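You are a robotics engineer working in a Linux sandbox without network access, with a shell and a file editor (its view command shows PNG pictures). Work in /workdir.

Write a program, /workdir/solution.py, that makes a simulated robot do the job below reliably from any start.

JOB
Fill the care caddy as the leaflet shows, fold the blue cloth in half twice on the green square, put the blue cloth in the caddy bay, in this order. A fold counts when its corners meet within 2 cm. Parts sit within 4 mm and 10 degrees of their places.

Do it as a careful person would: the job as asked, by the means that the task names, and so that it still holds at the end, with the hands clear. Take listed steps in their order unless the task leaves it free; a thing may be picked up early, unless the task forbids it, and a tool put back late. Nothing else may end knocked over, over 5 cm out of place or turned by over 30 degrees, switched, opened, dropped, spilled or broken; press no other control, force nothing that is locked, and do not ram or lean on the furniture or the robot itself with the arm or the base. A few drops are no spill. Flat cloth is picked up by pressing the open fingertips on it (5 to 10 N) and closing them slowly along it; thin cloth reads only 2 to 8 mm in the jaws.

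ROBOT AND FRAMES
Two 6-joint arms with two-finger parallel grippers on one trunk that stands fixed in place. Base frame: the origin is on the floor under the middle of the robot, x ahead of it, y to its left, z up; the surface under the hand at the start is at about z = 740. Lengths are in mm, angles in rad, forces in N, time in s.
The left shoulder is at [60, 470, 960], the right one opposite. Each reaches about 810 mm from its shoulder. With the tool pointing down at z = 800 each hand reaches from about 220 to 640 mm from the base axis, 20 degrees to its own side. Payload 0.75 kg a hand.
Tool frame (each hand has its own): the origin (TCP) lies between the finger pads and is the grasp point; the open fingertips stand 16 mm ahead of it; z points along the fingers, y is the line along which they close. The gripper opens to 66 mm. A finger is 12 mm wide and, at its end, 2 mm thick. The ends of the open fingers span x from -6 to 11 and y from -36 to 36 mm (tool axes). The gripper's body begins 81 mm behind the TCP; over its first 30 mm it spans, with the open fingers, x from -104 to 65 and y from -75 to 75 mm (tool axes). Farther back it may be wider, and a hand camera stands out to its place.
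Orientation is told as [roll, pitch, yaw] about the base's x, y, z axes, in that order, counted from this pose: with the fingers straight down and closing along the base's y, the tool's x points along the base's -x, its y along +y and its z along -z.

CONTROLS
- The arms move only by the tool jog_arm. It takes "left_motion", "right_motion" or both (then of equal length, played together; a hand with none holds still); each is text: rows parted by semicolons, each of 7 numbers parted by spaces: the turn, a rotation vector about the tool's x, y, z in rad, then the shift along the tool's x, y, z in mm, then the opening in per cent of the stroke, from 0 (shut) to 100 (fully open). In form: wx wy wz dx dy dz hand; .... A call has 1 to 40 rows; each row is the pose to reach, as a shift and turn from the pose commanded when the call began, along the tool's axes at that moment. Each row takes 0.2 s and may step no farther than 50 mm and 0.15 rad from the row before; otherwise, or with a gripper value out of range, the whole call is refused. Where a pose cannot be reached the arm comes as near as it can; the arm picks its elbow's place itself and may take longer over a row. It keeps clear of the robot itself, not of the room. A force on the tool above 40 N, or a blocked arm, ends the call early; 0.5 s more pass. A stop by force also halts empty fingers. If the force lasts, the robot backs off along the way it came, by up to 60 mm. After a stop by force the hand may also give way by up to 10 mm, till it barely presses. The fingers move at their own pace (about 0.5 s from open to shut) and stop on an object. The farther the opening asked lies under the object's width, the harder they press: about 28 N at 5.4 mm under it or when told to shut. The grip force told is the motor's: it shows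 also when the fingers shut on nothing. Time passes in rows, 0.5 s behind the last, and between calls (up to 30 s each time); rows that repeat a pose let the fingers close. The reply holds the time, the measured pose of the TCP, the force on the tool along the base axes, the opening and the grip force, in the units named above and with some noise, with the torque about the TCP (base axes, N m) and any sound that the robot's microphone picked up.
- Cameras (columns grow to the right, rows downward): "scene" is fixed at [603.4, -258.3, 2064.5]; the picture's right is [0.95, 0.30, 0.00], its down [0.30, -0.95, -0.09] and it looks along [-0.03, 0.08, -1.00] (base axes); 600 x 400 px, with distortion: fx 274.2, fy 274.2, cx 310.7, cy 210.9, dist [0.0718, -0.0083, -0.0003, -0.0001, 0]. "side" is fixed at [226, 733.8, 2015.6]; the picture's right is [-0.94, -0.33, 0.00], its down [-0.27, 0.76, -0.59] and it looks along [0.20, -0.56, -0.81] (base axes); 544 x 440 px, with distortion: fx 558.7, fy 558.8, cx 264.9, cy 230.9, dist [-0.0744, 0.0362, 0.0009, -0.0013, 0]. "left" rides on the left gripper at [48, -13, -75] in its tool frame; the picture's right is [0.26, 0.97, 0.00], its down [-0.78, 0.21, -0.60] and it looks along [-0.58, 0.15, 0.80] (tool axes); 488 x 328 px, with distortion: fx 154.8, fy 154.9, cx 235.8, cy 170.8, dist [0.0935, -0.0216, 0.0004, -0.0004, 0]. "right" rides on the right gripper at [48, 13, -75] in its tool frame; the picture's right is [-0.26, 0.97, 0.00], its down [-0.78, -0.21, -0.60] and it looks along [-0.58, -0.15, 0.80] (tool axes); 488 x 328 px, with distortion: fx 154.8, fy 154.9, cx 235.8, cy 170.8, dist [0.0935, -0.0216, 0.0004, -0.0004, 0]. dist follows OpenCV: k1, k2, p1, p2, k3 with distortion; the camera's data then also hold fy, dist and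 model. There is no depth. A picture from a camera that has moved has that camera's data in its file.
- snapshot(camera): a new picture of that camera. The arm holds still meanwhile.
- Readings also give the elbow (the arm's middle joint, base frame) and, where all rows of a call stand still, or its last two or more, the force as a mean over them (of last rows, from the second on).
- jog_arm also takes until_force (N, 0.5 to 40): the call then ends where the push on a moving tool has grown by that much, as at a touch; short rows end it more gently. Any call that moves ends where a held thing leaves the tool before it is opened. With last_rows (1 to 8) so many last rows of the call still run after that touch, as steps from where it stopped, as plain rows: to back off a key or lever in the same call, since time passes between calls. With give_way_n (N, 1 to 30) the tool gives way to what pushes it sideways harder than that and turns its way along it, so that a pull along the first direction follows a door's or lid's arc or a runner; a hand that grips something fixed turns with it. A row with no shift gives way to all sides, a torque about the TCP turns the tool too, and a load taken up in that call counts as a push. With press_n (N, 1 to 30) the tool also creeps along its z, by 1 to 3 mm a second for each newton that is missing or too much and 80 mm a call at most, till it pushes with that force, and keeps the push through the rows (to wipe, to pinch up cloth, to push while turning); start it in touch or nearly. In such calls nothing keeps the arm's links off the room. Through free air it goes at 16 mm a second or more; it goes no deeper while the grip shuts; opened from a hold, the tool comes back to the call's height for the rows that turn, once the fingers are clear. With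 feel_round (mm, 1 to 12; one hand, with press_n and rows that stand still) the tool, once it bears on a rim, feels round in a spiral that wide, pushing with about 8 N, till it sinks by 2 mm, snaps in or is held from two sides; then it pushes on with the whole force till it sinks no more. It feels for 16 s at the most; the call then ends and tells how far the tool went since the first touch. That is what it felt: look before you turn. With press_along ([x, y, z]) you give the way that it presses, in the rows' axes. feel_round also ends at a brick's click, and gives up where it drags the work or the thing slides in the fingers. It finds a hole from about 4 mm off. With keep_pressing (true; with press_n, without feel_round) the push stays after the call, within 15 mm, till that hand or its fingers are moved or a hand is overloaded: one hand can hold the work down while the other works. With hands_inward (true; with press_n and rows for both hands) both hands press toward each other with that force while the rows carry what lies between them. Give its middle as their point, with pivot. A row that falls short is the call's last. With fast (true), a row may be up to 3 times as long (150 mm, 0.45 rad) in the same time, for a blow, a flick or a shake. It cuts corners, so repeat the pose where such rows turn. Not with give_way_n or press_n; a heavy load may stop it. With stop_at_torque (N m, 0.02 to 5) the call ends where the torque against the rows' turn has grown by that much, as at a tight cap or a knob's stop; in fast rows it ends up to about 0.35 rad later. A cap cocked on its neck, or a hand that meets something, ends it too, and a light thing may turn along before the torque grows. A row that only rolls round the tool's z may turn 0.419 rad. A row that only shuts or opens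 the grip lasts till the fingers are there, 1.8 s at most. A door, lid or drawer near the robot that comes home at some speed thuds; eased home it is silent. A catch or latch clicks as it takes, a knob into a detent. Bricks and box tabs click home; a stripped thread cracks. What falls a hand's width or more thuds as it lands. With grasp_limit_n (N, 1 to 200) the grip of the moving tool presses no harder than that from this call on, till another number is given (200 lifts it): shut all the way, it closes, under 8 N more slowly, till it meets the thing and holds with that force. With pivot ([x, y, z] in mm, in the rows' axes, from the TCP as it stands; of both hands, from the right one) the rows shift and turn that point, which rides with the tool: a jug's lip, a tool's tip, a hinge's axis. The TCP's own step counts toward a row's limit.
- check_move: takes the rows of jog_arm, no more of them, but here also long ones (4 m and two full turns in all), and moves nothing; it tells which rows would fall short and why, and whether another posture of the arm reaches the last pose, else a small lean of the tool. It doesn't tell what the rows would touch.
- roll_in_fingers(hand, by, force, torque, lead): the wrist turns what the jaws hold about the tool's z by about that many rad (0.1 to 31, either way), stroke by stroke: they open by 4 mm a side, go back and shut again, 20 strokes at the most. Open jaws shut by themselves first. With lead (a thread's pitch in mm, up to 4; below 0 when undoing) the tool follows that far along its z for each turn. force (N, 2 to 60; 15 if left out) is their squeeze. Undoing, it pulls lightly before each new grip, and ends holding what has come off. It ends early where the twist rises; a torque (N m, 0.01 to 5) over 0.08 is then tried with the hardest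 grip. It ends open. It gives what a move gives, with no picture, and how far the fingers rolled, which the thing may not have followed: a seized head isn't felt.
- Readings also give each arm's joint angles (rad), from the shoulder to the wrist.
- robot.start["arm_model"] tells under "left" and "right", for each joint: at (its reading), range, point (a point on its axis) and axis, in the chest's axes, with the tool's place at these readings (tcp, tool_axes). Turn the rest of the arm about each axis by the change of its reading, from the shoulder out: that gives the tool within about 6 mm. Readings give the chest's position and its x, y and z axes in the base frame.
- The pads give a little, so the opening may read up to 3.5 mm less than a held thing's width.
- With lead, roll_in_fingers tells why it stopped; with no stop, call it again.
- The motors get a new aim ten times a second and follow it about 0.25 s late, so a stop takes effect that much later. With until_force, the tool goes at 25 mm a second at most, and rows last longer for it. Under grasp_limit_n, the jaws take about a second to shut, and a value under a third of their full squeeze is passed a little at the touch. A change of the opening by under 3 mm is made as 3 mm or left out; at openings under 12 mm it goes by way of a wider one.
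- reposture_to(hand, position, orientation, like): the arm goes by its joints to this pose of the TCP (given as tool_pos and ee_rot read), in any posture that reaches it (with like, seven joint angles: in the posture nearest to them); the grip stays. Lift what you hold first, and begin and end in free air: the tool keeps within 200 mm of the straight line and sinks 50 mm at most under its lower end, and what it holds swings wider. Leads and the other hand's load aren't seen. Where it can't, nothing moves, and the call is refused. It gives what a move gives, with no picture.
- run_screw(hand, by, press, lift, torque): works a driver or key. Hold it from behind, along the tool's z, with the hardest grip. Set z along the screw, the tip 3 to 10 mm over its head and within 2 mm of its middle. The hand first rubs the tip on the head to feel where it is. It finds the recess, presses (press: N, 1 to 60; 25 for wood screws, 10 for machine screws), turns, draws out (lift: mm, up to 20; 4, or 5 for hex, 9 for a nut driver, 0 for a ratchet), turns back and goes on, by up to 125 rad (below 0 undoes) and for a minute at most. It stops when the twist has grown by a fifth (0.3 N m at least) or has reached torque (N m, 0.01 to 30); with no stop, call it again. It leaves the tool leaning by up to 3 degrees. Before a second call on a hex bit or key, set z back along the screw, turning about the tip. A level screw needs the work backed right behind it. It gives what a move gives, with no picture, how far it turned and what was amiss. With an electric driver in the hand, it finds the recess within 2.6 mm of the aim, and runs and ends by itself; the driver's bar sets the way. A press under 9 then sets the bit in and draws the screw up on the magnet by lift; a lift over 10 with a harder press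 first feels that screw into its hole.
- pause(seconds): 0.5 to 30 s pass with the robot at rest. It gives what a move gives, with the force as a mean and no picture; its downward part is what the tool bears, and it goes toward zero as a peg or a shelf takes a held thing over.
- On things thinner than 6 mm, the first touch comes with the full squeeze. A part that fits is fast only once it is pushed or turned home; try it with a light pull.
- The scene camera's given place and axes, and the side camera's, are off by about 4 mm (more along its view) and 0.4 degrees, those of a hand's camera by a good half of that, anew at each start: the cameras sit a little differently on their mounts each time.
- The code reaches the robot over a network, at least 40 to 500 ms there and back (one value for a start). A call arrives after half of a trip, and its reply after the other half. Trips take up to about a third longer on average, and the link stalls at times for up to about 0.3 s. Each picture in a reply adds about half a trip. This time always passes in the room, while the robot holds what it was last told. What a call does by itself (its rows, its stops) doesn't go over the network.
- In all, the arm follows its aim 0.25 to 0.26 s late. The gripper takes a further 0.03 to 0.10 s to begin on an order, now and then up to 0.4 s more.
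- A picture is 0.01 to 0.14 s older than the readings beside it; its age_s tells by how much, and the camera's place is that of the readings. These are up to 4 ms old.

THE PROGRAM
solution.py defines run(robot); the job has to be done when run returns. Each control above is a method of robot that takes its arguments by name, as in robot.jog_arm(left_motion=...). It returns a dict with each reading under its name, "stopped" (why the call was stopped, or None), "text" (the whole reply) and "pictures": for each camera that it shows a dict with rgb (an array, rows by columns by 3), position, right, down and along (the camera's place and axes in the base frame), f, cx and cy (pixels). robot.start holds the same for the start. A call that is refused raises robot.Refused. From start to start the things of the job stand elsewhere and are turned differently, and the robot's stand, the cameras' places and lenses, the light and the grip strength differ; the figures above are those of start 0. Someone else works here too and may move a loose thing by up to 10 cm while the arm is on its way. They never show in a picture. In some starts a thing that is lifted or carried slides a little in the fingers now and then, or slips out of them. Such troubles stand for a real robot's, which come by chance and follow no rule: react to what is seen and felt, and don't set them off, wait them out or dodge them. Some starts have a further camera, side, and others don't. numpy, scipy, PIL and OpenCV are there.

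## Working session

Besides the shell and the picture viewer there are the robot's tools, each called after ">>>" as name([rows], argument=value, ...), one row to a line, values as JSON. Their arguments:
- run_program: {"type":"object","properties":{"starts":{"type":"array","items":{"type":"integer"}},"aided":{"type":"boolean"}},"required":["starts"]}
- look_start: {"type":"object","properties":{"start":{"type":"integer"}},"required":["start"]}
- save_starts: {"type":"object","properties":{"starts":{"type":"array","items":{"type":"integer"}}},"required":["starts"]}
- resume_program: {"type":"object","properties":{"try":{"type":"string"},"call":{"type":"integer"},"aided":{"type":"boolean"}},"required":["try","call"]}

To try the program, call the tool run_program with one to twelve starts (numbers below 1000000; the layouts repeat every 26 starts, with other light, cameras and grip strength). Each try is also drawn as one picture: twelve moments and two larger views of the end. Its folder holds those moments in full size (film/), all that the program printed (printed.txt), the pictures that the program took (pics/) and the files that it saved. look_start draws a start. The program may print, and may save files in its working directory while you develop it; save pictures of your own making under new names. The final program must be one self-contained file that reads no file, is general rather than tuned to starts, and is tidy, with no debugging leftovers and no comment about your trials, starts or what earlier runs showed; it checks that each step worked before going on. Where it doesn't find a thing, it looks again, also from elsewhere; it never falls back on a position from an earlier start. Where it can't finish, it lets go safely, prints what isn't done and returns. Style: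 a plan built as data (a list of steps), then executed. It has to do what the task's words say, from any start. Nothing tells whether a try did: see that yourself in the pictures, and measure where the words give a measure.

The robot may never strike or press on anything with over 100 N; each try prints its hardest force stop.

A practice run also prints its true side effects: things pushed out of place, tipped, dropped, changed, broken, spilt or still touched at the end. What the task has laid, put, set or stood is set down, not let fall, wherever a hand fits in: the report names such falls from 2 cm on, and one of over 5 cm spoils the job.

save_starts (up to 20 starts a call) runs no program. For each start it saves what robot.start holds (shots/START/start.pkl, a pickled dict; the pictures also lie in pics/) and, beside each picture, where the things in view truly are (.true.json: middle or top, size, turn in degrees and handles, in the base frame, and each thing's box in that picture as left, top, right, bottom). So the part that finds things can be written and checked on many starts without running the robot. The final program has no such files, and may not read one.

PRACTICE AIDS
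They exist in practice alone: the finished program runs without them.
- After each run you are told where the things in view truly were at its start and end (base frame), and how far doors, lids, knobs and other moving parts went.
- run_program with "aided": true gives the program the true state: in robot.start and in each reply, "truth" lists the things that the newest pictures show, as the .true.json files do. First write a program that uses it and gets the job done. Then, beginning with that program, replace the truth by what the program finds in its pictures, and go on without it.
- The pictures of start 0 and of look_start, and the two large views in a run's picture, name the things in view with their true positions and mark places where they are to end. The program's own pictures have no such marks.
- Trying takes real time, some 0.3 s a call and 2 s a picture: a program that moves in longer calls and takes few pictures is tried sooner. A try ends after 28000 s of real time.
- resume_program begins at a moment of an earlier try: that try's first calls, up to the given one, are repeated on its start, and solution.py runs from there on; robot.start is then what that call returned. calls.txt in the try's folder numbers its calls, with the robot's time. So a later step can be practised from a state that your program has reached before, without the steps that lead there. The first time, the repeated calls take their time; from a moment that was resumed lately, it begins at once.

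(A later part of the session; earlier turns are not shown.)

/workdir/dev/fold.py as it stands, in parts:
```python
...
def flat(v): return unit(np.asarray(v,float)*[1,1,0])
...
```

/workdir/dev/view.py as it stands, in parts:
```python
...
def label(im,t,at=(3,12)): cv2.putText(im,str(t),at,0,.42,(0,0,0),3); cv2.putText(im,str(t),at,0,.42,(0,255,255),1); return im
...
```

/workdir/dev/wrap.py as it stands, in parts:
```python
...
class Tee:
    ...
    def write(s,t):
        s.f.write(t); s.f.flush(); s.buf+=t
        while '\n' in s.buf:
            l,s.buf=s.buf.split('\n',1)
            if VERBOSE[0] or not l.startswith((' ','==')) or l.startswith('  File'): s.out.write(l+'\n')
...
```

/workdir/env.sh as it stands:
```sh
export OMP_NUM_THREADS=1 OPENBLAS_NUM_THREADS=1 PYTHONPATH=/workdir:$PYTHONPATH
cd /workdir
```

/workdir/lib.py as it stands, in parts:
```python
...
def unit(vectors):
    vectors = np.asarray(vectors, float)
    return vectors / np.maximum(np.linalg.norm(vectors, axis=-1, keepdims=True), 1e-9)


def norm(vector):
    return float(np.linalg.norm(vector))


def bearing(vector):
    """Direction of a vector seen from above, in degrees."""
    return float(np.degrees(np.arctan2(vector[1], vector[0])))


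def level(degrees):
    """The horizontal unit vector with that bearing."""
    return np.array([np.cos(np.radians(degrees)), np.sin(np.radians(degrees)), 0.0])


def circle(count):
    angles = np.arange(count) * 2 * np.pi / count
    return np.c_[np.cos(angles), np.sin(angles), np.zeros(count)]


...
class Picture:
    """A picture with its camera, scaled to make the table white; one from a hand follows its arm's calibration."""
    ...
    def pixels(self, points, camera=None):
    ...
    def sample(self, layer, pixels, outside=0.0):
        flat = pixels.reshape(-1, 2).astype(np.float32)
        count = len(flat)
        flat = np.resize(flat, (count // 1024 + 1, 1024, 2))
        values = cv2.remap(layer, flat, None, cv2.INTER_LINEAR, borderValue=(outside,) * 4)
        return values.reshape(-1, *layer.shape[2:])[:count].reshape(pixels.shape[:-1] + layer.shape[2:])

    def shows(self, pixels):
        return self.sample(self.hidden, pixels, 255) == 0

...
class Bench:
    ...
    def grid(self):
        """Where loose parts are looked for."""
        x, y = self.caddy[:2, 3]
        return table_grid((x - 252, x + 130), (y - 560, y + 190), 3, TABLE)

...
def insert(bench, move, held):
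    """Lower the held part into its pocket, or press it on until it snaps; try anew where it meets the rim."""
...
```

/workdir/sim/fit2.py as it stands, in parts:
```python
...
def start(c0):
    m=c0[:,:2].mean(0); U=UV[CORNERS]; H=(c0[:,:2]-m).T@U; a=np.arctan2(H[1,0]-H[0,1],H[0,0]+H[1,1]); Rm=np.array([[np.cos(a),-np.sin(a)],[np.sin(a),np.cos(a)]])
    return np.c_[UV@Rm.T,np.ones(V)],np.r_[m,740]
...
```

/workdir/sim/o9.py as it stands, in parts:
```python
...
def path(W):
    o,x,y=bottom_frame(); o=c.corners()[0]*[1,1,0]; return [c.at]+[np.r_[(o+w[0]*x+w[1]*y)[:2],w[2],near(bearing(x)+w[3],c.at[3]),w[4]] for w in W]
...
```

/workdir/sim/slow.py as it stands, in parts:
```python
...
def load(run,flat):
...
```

View /workdir/v/a.png

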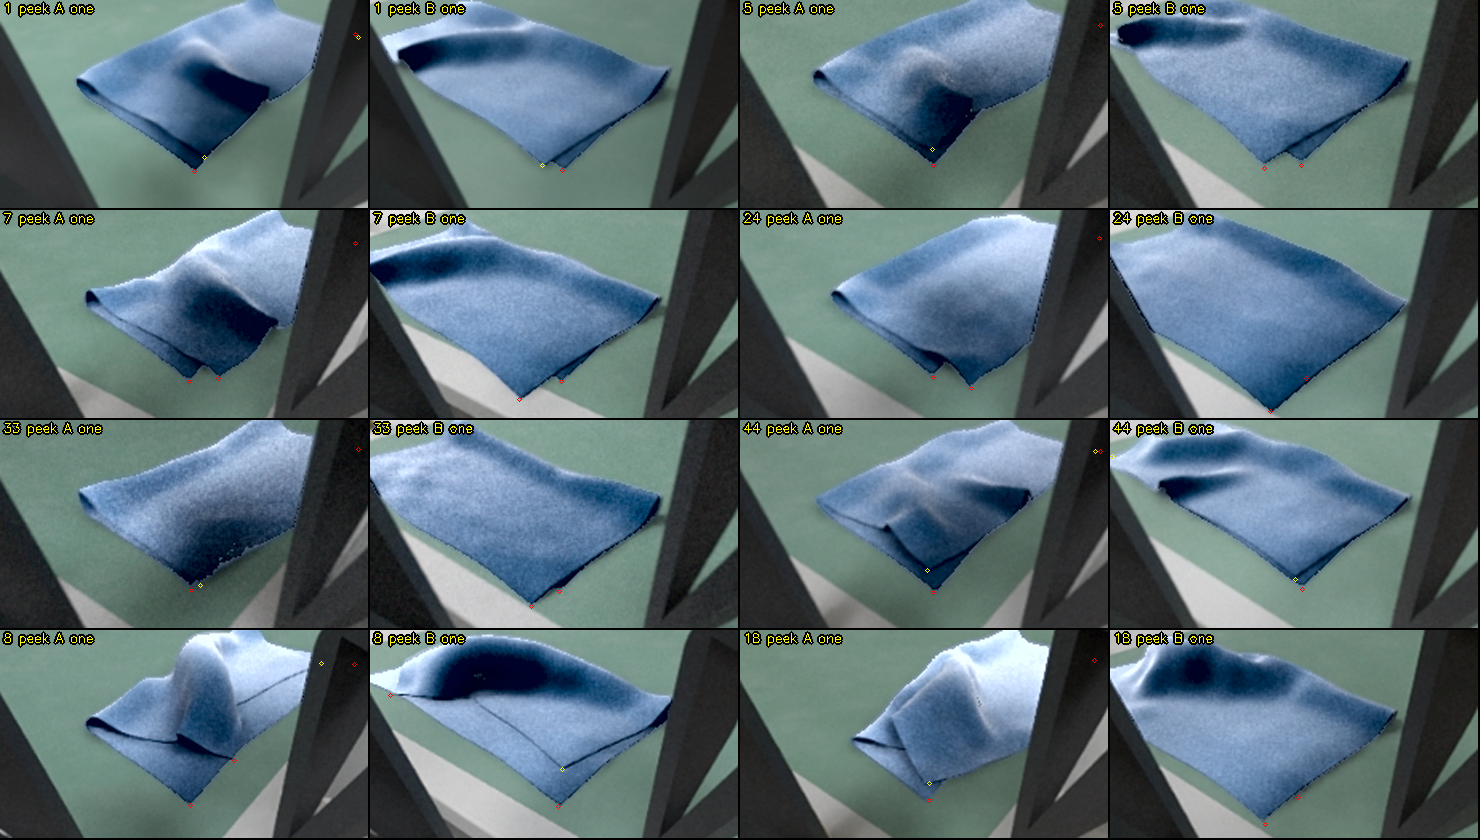

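```bash
cd /workdir; . ./env.sh; ls shots | tr '\n' ' '; python - <<'EOF'
import json,glob,numpy as np
np.set_printoptions(linewidth=200)
for st in range(26):
    T={}
    for f in glob.glob(f'shots/{st}/**/*.true.json',recursive=True):
        d=json.load(open(f)); d=d if isinstance(d,list) else d.get('things',d)
        for t in d: T[t['name']]=t
    c=np.array(T['care caddy']['centre']); l=T.get('caddy leaflet'); cl=T.get('blue cloth')
    print(st,c[:2],'leaflet',l and (l['centre'],(np.array(l['centre'])-c)[:2].tolist(),l.get('yaw'),l.get('size')),'cloth',cl and np.array(cl['own_corners']).astype(int).tolist())
print(l)
EOF
```

```text
0 1 10 11 12 13 14 15 16 17 18 19 2 20 21 22 23 24 25 3 4 5 6 7 8 9 0 [512. 155.] leaflet None cloth [[338, -28, 741], [365, -307, 741], [647, -282, 741], [617, -3, 743]]
1 [462. 155.] leaflet None cloth [[265, -106, 741], [363, -365, 741], [630, -271, 741], [529, -8, 743]]
2 [512. 105.] leaflet None cloth [[396, -41, 741], [402, -319, 741], [685, -320, 741], [678, -40, 743]]
3 [512.   5.] leaflet None cloth [[380, -168, 741], [443, -418, 741], [718, -354, 741], [635, -87, 744]]
4 [512. 105.] leaflet None cloth [[343, -123, 741], [422, -391, 741], [694, -316, 741], [613, -47, 743]]
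5 [512. 105.] leaflet None cloth [[425, -46, 751], [438, -324, 741], [720, -314, 741], [704, -33, 743]]
6 [562.  55.] leaflet None cloth [[461, -121, 741], [394, -394, 741], [667, -466, 741], [733, -193, 743]]
7 [562. 105.] leaflet None cloth [[468, -53, 741], [476, -334, 741], [759, -332, 741], [752, -51, 743]]
8 [562. 155.] leaflet None cloth [[481, 2, 741], [470, -280, 741], [753, -295, 741], [764, -15, 743]]
9 [462. 155.] leaflet None cloth [[320, -105, 741], [429, -355, 741], [691, -247, 741], [579, 10, 743]]
10 [512.   5.] leaflet None cloth [[327, -195, 741], [376, -472, 741], [655, -427, 741], [606, -152, 743]]
11 [512. 105.] leaflet ([791.0, -69.0, 873.0], [279.0, -174.0], -82.0, [420.0, 193.0, 265.0]) cloth [[389, -11, 752], [405, -281, 741], [689, -272, 741], [661, 8, 743]]
12 [512.  55.] leaflet None cloth [[436, -85, 779], [402, -344, 741], [683, -383, 741], [714, -105, 750]]
13 [512. 105.] leaflet None cloth [[431, -31, 781], [358, -285, 741], [630, -363, 741], [702, -91, 743]]
14 [512. 105.] leaflet None cloth [[347, -72, 741], [389, -349, 741], [668, -312, 741], [627, -37, 746]]
15 [512. 105.] leaflet None cloth [[392, -39, 741], [347, -315, 741], [626, -366, 741], [669, -88, 743]]
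16 [512. 105.] leaflet None cloth [[366, -60, 741], [344, -338, 741], [626, -365, 741], [646, -85, 743]]
17 [512. 105.] leaflet None cloth [[336, -131, 741], [422, -394, 741], [692, -310, 741], [601, -47, 743]]
18 [512. 105.] leaflet None cloth [[364, -64, 741], [336, -344, 741], [618, -376, 741], [645, -97, 743]]
19 [562.  55.] leaflet None cloth [[485, -97, 741], [387, -355, 741], [649, -462, 741], [748, -199, 743]]
20 [512. 105.] leaflet None cloth [[331, -54, 741], [316, -331, 741], [597, -352, 741], [611, -73, 743]]
21 [512. 105.] leaflet None cloth [[416, -73, 741], [386, -353, 741], [668, -385, 741], [691, -106, 743]]
22 [512.  55.] leaflet None cloth [[433, -103, 741], [418, -373, 741], [699, -402, 741], [714, -122, 750]]
23 [512. 105.] leaflet None cloth [[353, -54, 741], [337, -330, 741], [617, -351, 741], [632, -72, 743]]
24 [512. 105.] leaflet ([747.0, 32.0, 873.0], [235.0, -73.0], -91.0, [420.0, 193.0, 265.0]) cloth [[357, -76, 741], [363, -357, 741], [646, -356, 741], [641, -76, 743]]
25 [512. 105.] leaflet ([776.0, -67.0, 873.0], [264.0, -172.0], -95.0, [420.0, 193.0, 265.0]) cloth [[414, -48, 744], [310, -310, 741], [574, -410, 741], [668, -145, 743]]
{'name': 'caddy leaflet', 'centre': [776.0, -67.0, 873.0], 'size': [420.0, 193.0, 265.0], 'yaw': -95.0, 'tilt': 0, 'foot_top_z': [740.0, 1005.0], 'box': [31, 195, 229, 350]}
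```

```bash
cd /workdir; . ./env.sh; cat > /tmp/v2.py <<'EOF'
from dev.view import *
import pickle
ims=[]
for st in range(26):
    s=pickle.load(open(f'shots/{st}/start.pkl','rb')); p=Picture(s['pictures']['scene'])
    im=top(p,(200,1150),(-1000,500),5.5); ims.append(label(im,st))
grid(ims,5)
EOF
python /tmp/v2.py
```

```text
(no output)
```

View /workdir/v/a.png

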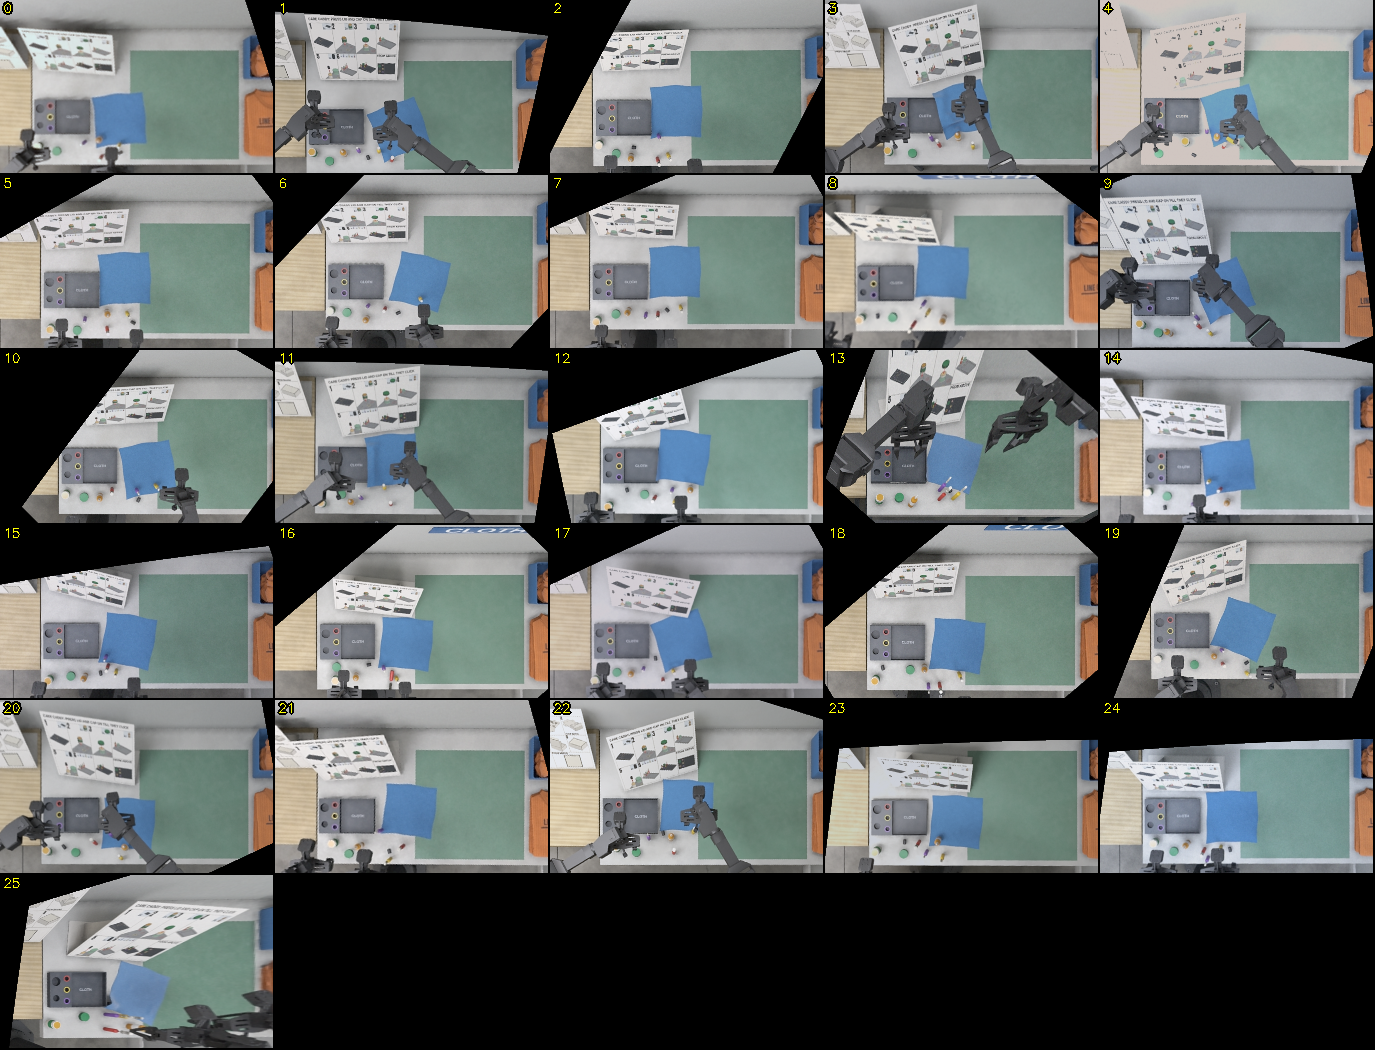

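```bash
cd /workdir; . ./env.sh; cat > dev/peeks.py <<'EOF'
from dev.lab2 import *
import glob
def order_of(run):
    return pickle.load(open(sorted(glob.glob(run+'/ck_*.pkl'))[0],'rb'))[1][2]
def peeks(pattern):
    out=[]
    for r in sorted(glob.glob(f'/workdir/runs/{pattern}/shots.pkl')):
        run=os.path.dirname(r); order=order_of(run)
        for t in pickle.load(open(r,'rb'))[0]:
            if t[0].startswith('peek') and t[0][5] in 'AB':
                A,D,B,C=t[3][order]; y=flat(D-C); x=np.cross(y,UP)
                out.append((run[-11:].split('/')[-1]+' '+t[0][5:],t[1],*((A,D,x,-y) if t[0][5]=='A' else (B,C,x,y)),norm(D-C)))
    return out
EOF
cat > /tmp/v1.py <<'EOF'
from dev.peeks import *
P=peeks('09[56]_*'); print(len(P),ri([p[-1] for p in P])); pickle.dump(P,open('/tmp/peeks.pkl','wb'))
ims=[]
for name,p,top_,bot,u,v,_ in P[::4][:24]:
    d=np.arange(-45,100,.5); s=np.arange(-56,56,.5); inw=unit(u+v); side=np.cross(UP,inw)
    G=bot*[1,1,0]+UP*(TABLE+2)+s[:,None,None]*side+d[None,:,None]*inw; rgb=p.sample(p.rgb,p.pixels(G))
    b=(rgb[...,2]-rgb[...,1])/(rgb.sum(-1)+.02); l=np.log(rgb.sum(-1)+.05)
    l=ndimage.gaussian_filter(l,(1.5,1.5)); L=(np.roll(l,7,1)+np.roll(l,-7,1))/2-l
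    im=np.dstack([128+L*1000]*3).clip(0,255).astype(np.uint8); im[b<.05]=im[b<.05]*[.3,.8,.3]
    for q,c in((top_,(0,255,255)),(bot,(0,0,255))): cv2.circle(im,(int(((q-bot)@inw+45)*2),int(((q-bot)@side+56)*2)),3,c,1)
    ims.append(label(np.ascontiguousarray(im.transpose(1,0,2)[::-1]),name))
    if len(ims)<9: print(name,np.round(np.percentile(b[b>.05],[10,50,90]),3).tolist(),np.round(np.percentile(b[b<.05],[10,50,90]),3).tolist(),np.round(np.median(rgb[b>.05],0),2).tolist())
grid(ims,6)
EOF
python /tmp/v1.py
```

```text
121 [281, 281, 276, 270, 269, 265, 283, 283, 274, 272, 276, 265, 281, 281, 281, 275, 275, 277, 280, 280, 274, 275, 275, 274, 282, 282, 275, 265, 270, 234, 280, 280, 273, 267, 267, 263, 282, 282, 276, 270, 266, 223, 281, 281, 269, 271, 269, 224, 281, 281, 274, 271, 249, 272, 282, 282, 277, 265, 264, 261, 279, 279, 273, 269, 253, 258, 280, 280, 272, 232, 263, 234, 280, 280, 274, 282, 282, 279, 278, 277, 282, 282, 282, 277, 280, 281, 281, 276, 269, 281, 281, 277, 274, 273, 282, 282, 274, 281, 281, 276, 271, 281, 281, 274, 274, 280, 280, 269, 280, 280, 272, 281, 281, 276, 272, 270, 282, 282, 278, 269, 264]
095_start1 A one [0.098, 0.11, 0.119] [-0.049, -0.045, -0.037] [0.4000000059604645, 0.5600000023841858, 0.7400000095367432]
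095_start1 B Rb [0.088, 0.12, 0.141] [-0.043, -0.035, -0.028] [0.4300000071525574, 0.6299999952316284, 0.8600000143051147]
095_start18 B Ra [0.098, 0.115, 0.15] [-0.045, -0.038, 0.0] [0.4099999964237213, 0.5600000023841858, 0.7799999713897705]
095_start24 A one [0.101, 0.124, 0.166] [-0.04, -0.034, 0.003] [0.3799999952316284, 0.5199999809265137, 0.7200000286102295]
095_start24 B Rd [0.093, 0.115, 0.146] [-0.036, -0.029, 0.004] [0.3799999952316284, 0.5400000214576721, 0.7300000190734863]
095_start27 A Rc [0.101, 0.129, 0.159] [-0.051, -0.044, -0.033] [0.27000001072883606, 0.38999998569488525, 0.5400000214576721]
095_start31 A one [0.094, 0.11, 0.133] [-0.062, -0.052, -0.01] [0.3100000023841858, 0.4300000071525574, 0.5799999833106995]
095_start31 A Rb [0.084, 0.112, 0.138] [-0.058, -0.026, -0.007] [0.3499999940395355, 0.49000000953674316, 0.6800000071525574]
```

View /workdir/v/a.png

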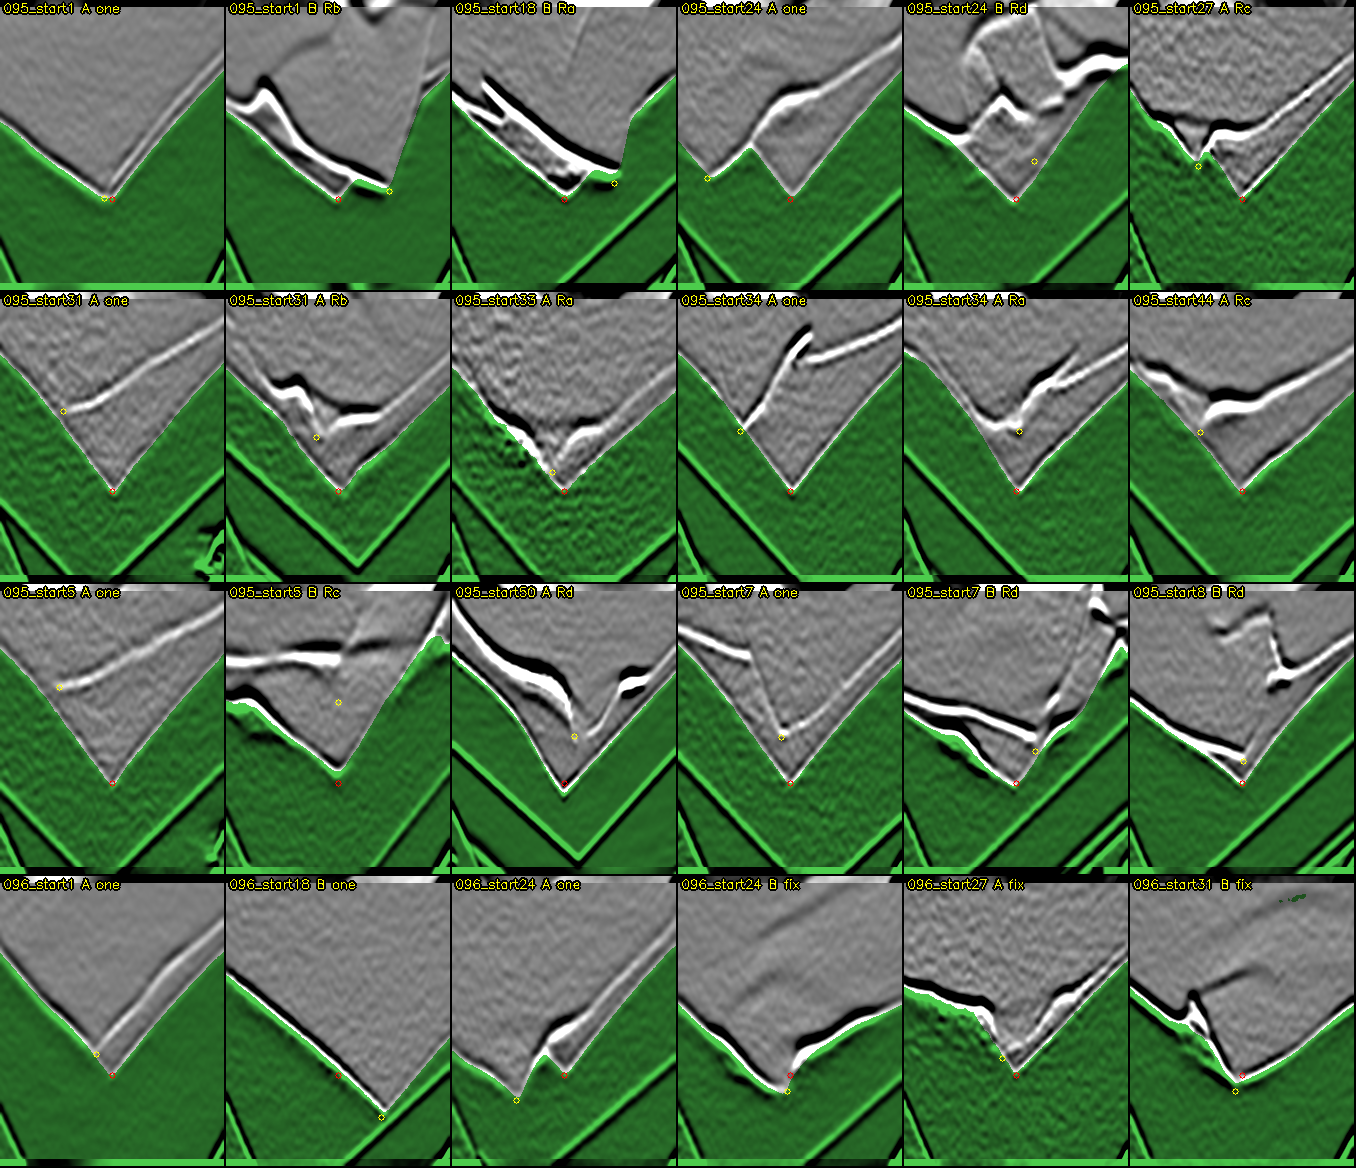

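```bash
cd /workdir; . ./env.sh; cat > dev/est.py <<'EOF'
from dev.view import *
ACROSS, INWARD = np.arange(-56, 57, 2.0), np.arange(-60, 110, 1.0)
PAR=dict(sig=1.1,thr=1.6,cap=1.5,bend=.12,step=.35,floor=.004,far=45,free=.25,miss=.8,tol=2.,topw=.0005)
def blueness(rgb):
    red, green, blue = np.moveaxis(rgb, -1, 0)
    return np.minimum(blue - green, 2 * (green - red)) / (red + green + blue + 0.02)
def corner_maps(picture, corner, inward):
    P=PAR
    across=np.arange(ACROSS[0],ACROSS[-1]+1)
    pixels = picture.pixels(corner + across[:, None, None] * np.cross(UP, inward) + INWARD[:, None] * inward)
    rgb = picture.sample(picture.rgb, pixels)
    cloth = ndimage.binary_opening((blueness(ndimage.gaussian_filter(rgb,(.7,.7,0))) > 0.04)&picture.shows(pixels), iterations=2)
    outline = np.where(cloth.any(1), INWARD[cloth.argmax(1)] - 0.5, INWARD[-1])
    inner = ndimage.binary_erosion(cloth, iterations=2, border_value=1)
    nearest = ndimage.distance_transform_edt(~inner, return_distances=False, return_indices=True)
    shade = np.log(rgb.sum(-1) + 0.05)[tuple(nearest)]
    aa, ab, bb, a, b = (ndimage.gaussian_filter(shade, P['sig'], order) for order in ((2, 0), (1, 1), (0, 2),(1,0),(0,1)))
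    line = (aa + bb) / 2 + np.hypot((aa - bb) / 2, ab)+P['step']*np.hypot(a,b)
    line = line / (np.median(line[inner]) + P['floor'])
    return outline[::2], ndimage.maximum_filter1d(np.clip(line - P['thr'], -1, P['cap']) * inner-~inner*.3, 2, 0)[::2]
STEPS=np.arange(-2,9)
def cheapest_edges(cost):
    total, choice = cost.copy(), np.zeros(cost.shape, int)
    bend=PAR['bend']*np.abs(STEPS-2)**1.5
    for row in range(1, len(cost)):
        padded=np.pad(total[row-1],10,mode='edge')
        options = np.array([padded[10+step:10+step+cost.shape[1]] for step in STEPS])+bend[:,None]
        total[row] += options.min(0); choice[row] = STEPS[options.argmin(0)]
    return total, choice
def trace_edge(choice,row,column):
    path=[column]
    for r in range(row,0,-1): path.append(min(max(path[-1]+choice[r,path[-1]],0),len(INWARD)-1))
    return path[::-1]
def find_corners(picture, corner, inward, doubt=7., top_guess=(0,0,30.)):
    P=PAR; corner=np.r_[corner[:2],TABLE+2]
    outline,line=corner_maps(picture,corner,inward); depth=INWARD-outline[:,None]
    weight=np.exp(-.5*(ACROSS/P['far'])**2)[:,None]
    cost=weight*np.where(depth<-1,3.,np.where(depth<2.5,-P['free'],-line))
    (left,lc),(right,rc)=cheapest_edges(cost),cheapest_edges(cost[::-1])
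    total=left+right[::-1]-cost+.5*((ACROSS[:,None]-top_guess[0])**2+(INWARD-top_guess[1])**2)/top_guess[2]**2
    peaks=np.argwhere(total==ndimage.minimum_filter(total,(7,13))); peaks=sorted(peaks,key=lambda p:total[tuple(p)])[:6]
    s,d,a=(g.ravel() for g in np.meshgrid(np.arange(-24,24.1,1.5),np.arange(-24,24.1,1.5),np.radians(np.arange(-10,11,2.5))))
    off=ACROSS-s[:,None]; wedge=d[:,None]+np.abs(off)*np.tan(np.pi/4+np.sign(off)*a[:,None]); r=(wedge-outline)/(P['tol']+.03*np.abs(off))
    bad=r*r/(1+r*r); w=weight[:,0]
    own=2*(bad*(r<0))@w+2*np.log1p((s*s+d*d)/doubt**2/4)*1.5+.5*(a/np.radians(4))**2
    best=None
    for i,j in peaks:
        path=INWARD[trace_edge(lc,i,j)+trace_edge(rc,len(ACROSS)-1-i,j)[-2::-1]]
        sc=own+P['miss']*(bad*(r>0))@(w*np.clip((path-outline-2)/2,0,1)); k=sc.argmin()
        if best is None or total[i,j]+sc[k]<best[0]: best=total[i,j]+sc[k],(ACROSS[i],INWARD[j]),(s[k],d[k]),path,wedge[k]
    side=np.cross(UP,inward); f=lambda q:corner+q[0]*side+q[1]*inward
    return f(best[1]),f(best[2]),(outline,line,best[3],best[4])
EOF
cat > /tmp/e1.py <<'EOF'
from dev.peeks import *
from dev.est import *
import sys,time
P=pickle.load(open('/tmp/peeks.pkl','rb')); P=[p for p in P if norm(p[2]-p[3])<50 and (p[0].startswith('096') or p[0].endswith(('one','Rd')))]
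def run(show=False):
    rng=np.random.default_rng(0); E=[]; ims=[]
    for name,p,t,b,u,v,_ in P:
        guess=b+rng.normal(0,5,3); inw=level(bearing(u+v)+rng.normal(0,3))
        T,B,(outline,line,path,wedge)=find_corners(p,guess,inw,top_guess=(0,0,30.) if name.endswith('one') else (0,0,12.))
        e=[[(q@u),(q@v)] for q in (T-t,B-b,T-B-t+b)]; E.append(e)
        if show and norm(e[2])>show:
            im=cv2.resize(np.dstack([90+line*90]*3).clip(0,255).astype(np.uint8),None,fx=1.6,fy=3.2,interpolation=cv2.INTER_NEAREST); px=lambda s,d:(int((d-INWARD[0]+.5)*1.6),int((s-ACROSS[0]+1)*1.6))
            for c,col in((outline,(0,160,0)),(path,(0,200,255)),(wedge,(255,0,255))):
                for s,d in zip(ACROSS,c): cv2.circle(im,px(s,d),0,col,-1)
            for q,c,r in((t,(0,255,255),4),(b,(0,0,255),4),(T,(0,255,255),1),(B,(0,0,255),1)): cv2.circle(im,px((q-guess)@np.cross(UP,inw),(q-guess)@inw),r,c,1)
            ims.append(label(np.ascontiguousarray(im.transpose(1,0,2)[::-1][:230]),name[9:]+' %.0f'%norm(e[2])))
    E=np.array(E); one=np.array([p[0].endswith('one') for p in P])
    if ims: grid(ims[:28],7)
    return E,one
if __name__=='__main__':
    t=time.time(); E,one=run(7); print(len(E),time.time()-t)
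    for m in(one,~one): print(m.sum(),'mean',E[m].mean(0).round(1).tolist(),'median',np.median(np.linalg.norm(E[m],axis=2),0).round(1),'90%',np.percentile(np.linalg.norm(E[m],axis=2),90,axis=0).round(1))
EOF
python /tmp/e1.py
```

```text
80 1.7000889778137207
43 mean [[0.8, 0.6], [3.5, 1.3], [-2.8, -0.8]] median [3.6 4.7 4.3] 90% [ 5.2 11.7 11.6]
37 mean [[3.8, 0.5], [0.4, -2.7], [3.4, 3.1]] median [4.7 5.7 9.4] 90% [12.9 15.1 22.5]
```

View /workdir/v/a.png

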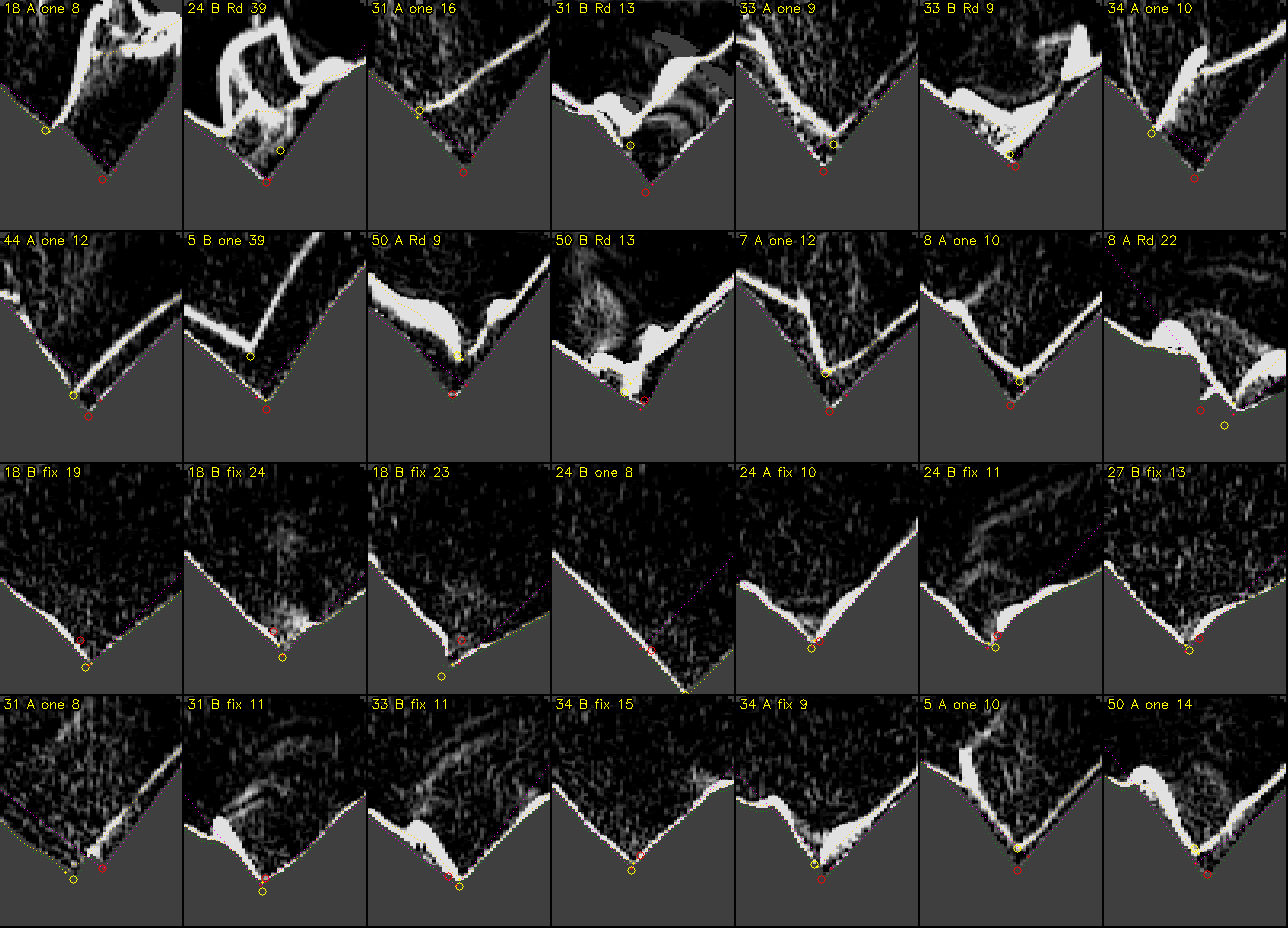

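```bash
cd /workdir; . ./env.sh; python - <<'EOF'
s=open('dev/est.py').read()
s=s.replace("iterations=2)\n    outline","iterations=1)\n    outline").replace("INWARD[cloth.argmax(1)] - 0.5","INWARD[cloth.argmax(1)] - PAR['bias']")
s=s.replace("np.where(depth<2.5,","np.where(depth<P['rim'],")
a=s.index("    s,d,a=(g.ravel()"); b=s.index("    side=np.cross")
s=s[:a]+'''    s,d,a=np.meshgrid(np.arange(-24,24.1,1.5),np.arange(-24,24.1,1.5),np.radians(np.arange(-15,16,3.)),indexing='ij')
    off=ACROSS-s[...,None]; wedge=d[...,None]+np.abs(off)*np.tan(np.pi/4+a[...,None]); r=(wedge-outline)/(P['tol']+P['grow']*np.abs(off))
    bad=r*r/(1+r*r)*np.exp(-.5*((ACROSS-ACROSS[0]*0)/P['far2'])**2); sides=np.array([off<0,off>=0])
    own=(P['over']*bad*(r<0)*sides).sum(-1)+.5*(a/np.radians(P['ang']))**2; bare=bad*(r>0)*sides
    s,d=s[...,0],d[...,0]; prior=P['pw']*np.log1p((s*s+d*d)/doubt**2/4)
    best=None
    for i,j in peaks:
        path=INWARD[trace_edge(lc,i,j)+trace_edge(rc,len(ACROSS)-1-i,j)[-2::-1]]
        arms=own+P['miss']*bare@np.clip((path-outline-2)/2,0,1); sc=arms.min(-1).sum(0)+prior; k=np.unravel_index(sc.argmin(),sc.shape)
        if best is None or total[i,j]+sc[k]<best[0]: best=total[i,j]+sc[k],(ACROSS[i],INWARD[j]),(s[k],d[k]),path,np.where(off[k][0]<0,wedge[k][arms[0][k].argmin()],wedge[k][arms[1][k].argmin()])
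'''+s[b:]
s=s.replace("topw=.0005","bias=2.,rim=4.5,grow=.06,far2=35,over=1.5,ang=7,pw=2.")
open('dev/est.py','w').write(s)
EOF
python /tmp/e1.py; cat > /tmp/e2.py <<'EOF'
import sys; sys.path.insert(0,'/tmp')
from e1 import *
def score():
    E,one=run(); n=np.linalg.norm(E,axis=2); return np.mean(np.minimum(n[:,2],25)*np.where(one,1,.6))+.3*np.minimum(n[:,:2],25).mean()
base=score(); print('base %.2f'%base)
for k in PAR:
    v=PAR[k]; r=[]
    for f in(.6,1.5): PAR[k]=v*f; r.append(score())
    PAR[k]=v
    if min(r)<base-.08: PAR[k]=v*(.6,1.5)[int(np.argmin(r))]; base=min(r)
    print(k,v,np.round(r,2).tolist(),'->',PAR[k])
print(PAR)
E,one=run(8)
for m in(one,~one): print(m.sum(),'mean',E[m].mean(0).round(1).tolist(),'median',np.median(np.linalg.norm(E[m],axis=2),0).round(1),'90%',np.percentile(np.linalg.norm(E[m],axis=2),90,axis=0).round(1))
EOF
time python /tmp/e2.py
```

```text
80 2.6423826217651367
43 mean [[1.6, 1.2], [-4.7, -1.1], [6.3, 2.3]] median [3.5 2.4 5.3] 90% [ 5.1 20.4 22.4]
37 mean [[4.7, 1.4], [-3.0, -4.5], [7.7, 5.9]] median [ 4.9  5.8 11.5] 90% [12.9 16.3 23.2]
base 8.93
sig 1.1 [16.76, 9.29] -> 1.1
thr 1.6 [9.86, 9.0] -> 1.6
cap 1.5 [9.24, 8.89] -> 1.5
bend 0.12 [8.82, 8.96] -> 0.072
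step 0.35 [8.72, 8.99] -> 0.21
floor 0.004 [9.06, 9.0] -> 0.004
far 45 [8.66, 8.75] -> 45
free 0.25 [8.78, 8.65] -> 0.25
miss 0.8 [7.98, 9.35] -> 0.48
tol 2.0 [7.86, 8.02] -> 1.2
bias 2.0 [8.08, 8.35] -> 2.0
rim 4.5 [7.43, 8.82] -> 2.6999999999999997
grow 0.06 [7.34, 7.63] -> 0.036
far2 35 [6.64, 7.1] -> 21.0
over 1.5 [6.94, 6.38] -> 2.25
ang 7 [6.33, 6.51] -> 7
pw 2.0 [7.24, 6.14] -> 3.0
{'sig': 1.1, 'thr': 1.6, 'cap': 1.5, 'bend': 0.072, 'step': 0.21, 'floor': 0.004, 'far': 45, 'free': 0.25, 'miss': 0.48, 'tol': 1.2, 'bias': 2.0, 'rim': 2.6999999999999997, 'grow': 0.036, 'far2': 21.0, 'over': 2.25, 'ang': 7, 'pw': 3.0}
43 mean [[1.0, 0.9], [-1.1, -0.9], [2.1, 1.8]] median [2.7 2.  3.7] 90% [5.  5.3 6.2]
37 mean [[4.4, 1.0], [-2.0, -3.9], [6.4, 4.9]] median [4.7 3.8 7.9] 90% [10.2 14.9 21.2]
real	1m31.595s
user	1m8.800s
sys	0m21.746s
```

```bash
cd /workdir; . ./env.sh; cat > /tmp/e3.py <<'EOF'
from dev.peeks import *
import collections
R=collections.defaultdict(list)
for r in sorted(glob.glob('runs/09[456]_*/shots.pkl')+glob.glob('runs/079_*/shots.pkl')):
    run=os.path.dirname(r)
    try: order=[pickle.load(open(f,'rb'))[1][2] for f in sorted(glob.glob(run+'/ck_*.pkl'))][-1]
    except Exception as e: continue
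    if order is None: continue
    shots,data=pickle.load(open(r,'rb')); prev=None
    for t in shots:
        tag=t[0]; c=t[3][order]
        if tag=='slid' or tag=='again': prev=c; continue
        key='one' if tag.startswith('one') else tag[:4]+tag[4:9].split(' w')[0] if tag.startswith('fix') else 'two' if tag.startswith('two') else None
        if tag.startswith(('Ra','Rb','Rc','Rd')): prev=None
        if key is None: continue
        if prev is not None:
            y=flat(prev[1]-prev[3]); x=np.cross(y,UP); d=c-prev
            if np.abs(d[[1,3]] if key!='two' else d[[2,3]]).max()<70: R[key].append([[q@x,q@y] for q in d])
        prev=c
for k,v in sorted(R.items()):
    v=np.array(v); print(k,len(v),*['%s %s±%s'%(n,ri(v[:,j].mean(0)),ri(v[:,j].std(0))) for j,n in enumerate('ADBC')])
EOF
python /tmp/e3.py
```

```text
fixA 8 A [3, 15]±[14, 7] D [-2, 9]±[6, 5] B [-11, 15]±[8, 8] C [-6, 12]±[2, 5]
fixA pull 10 A [6, 23]±[16, 10] D [-4, 11]±[10, 6] B [-13, 20]±[12, 11] C [-5, 15]±[4, 7]
fixB 13 A [-4, -7]±[3, 5] D [-3, -5]±[2, 3] B [10, -13]±[16, 15] C [2, -1]±[5, 3]
fixB big  2 A [-15, -19]±[0, 5] D [-2, -5]±[1, 1] B [18, -11]±[8, 1] C [0, -1]±[4, 0]
fixB lift 2 A [-1, -21]±[4, 11] D [6, -15]±[2, 9] B [-37, -21]±[2, 4] C [-31, -5]±[2, 8]
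fixB pull 5 A [-12, -17]±[7, 10] D [-3, -8]±[2, 5] B [21, -22]±[6, 3] C [-1, -3]±[3, 2]
fixB push 6 A [-8, -13]±[3, 6] D [-4, -9]±[3, 6] B [25, -11]±[11, 6] C [12, -5]±[8, 3]
one 36 A [-273, 4]±[8, 14] D [10, 17]±[9, 6] B [-289, 39]±[32, 16] C [-2, 17]±[5, 6]
two 21 A [-9, -252]±[9, 57] D [-3, -255]±[11, 65] B [-5, 1]±[4, 7] C [-3, 3]±[3, 6]
```

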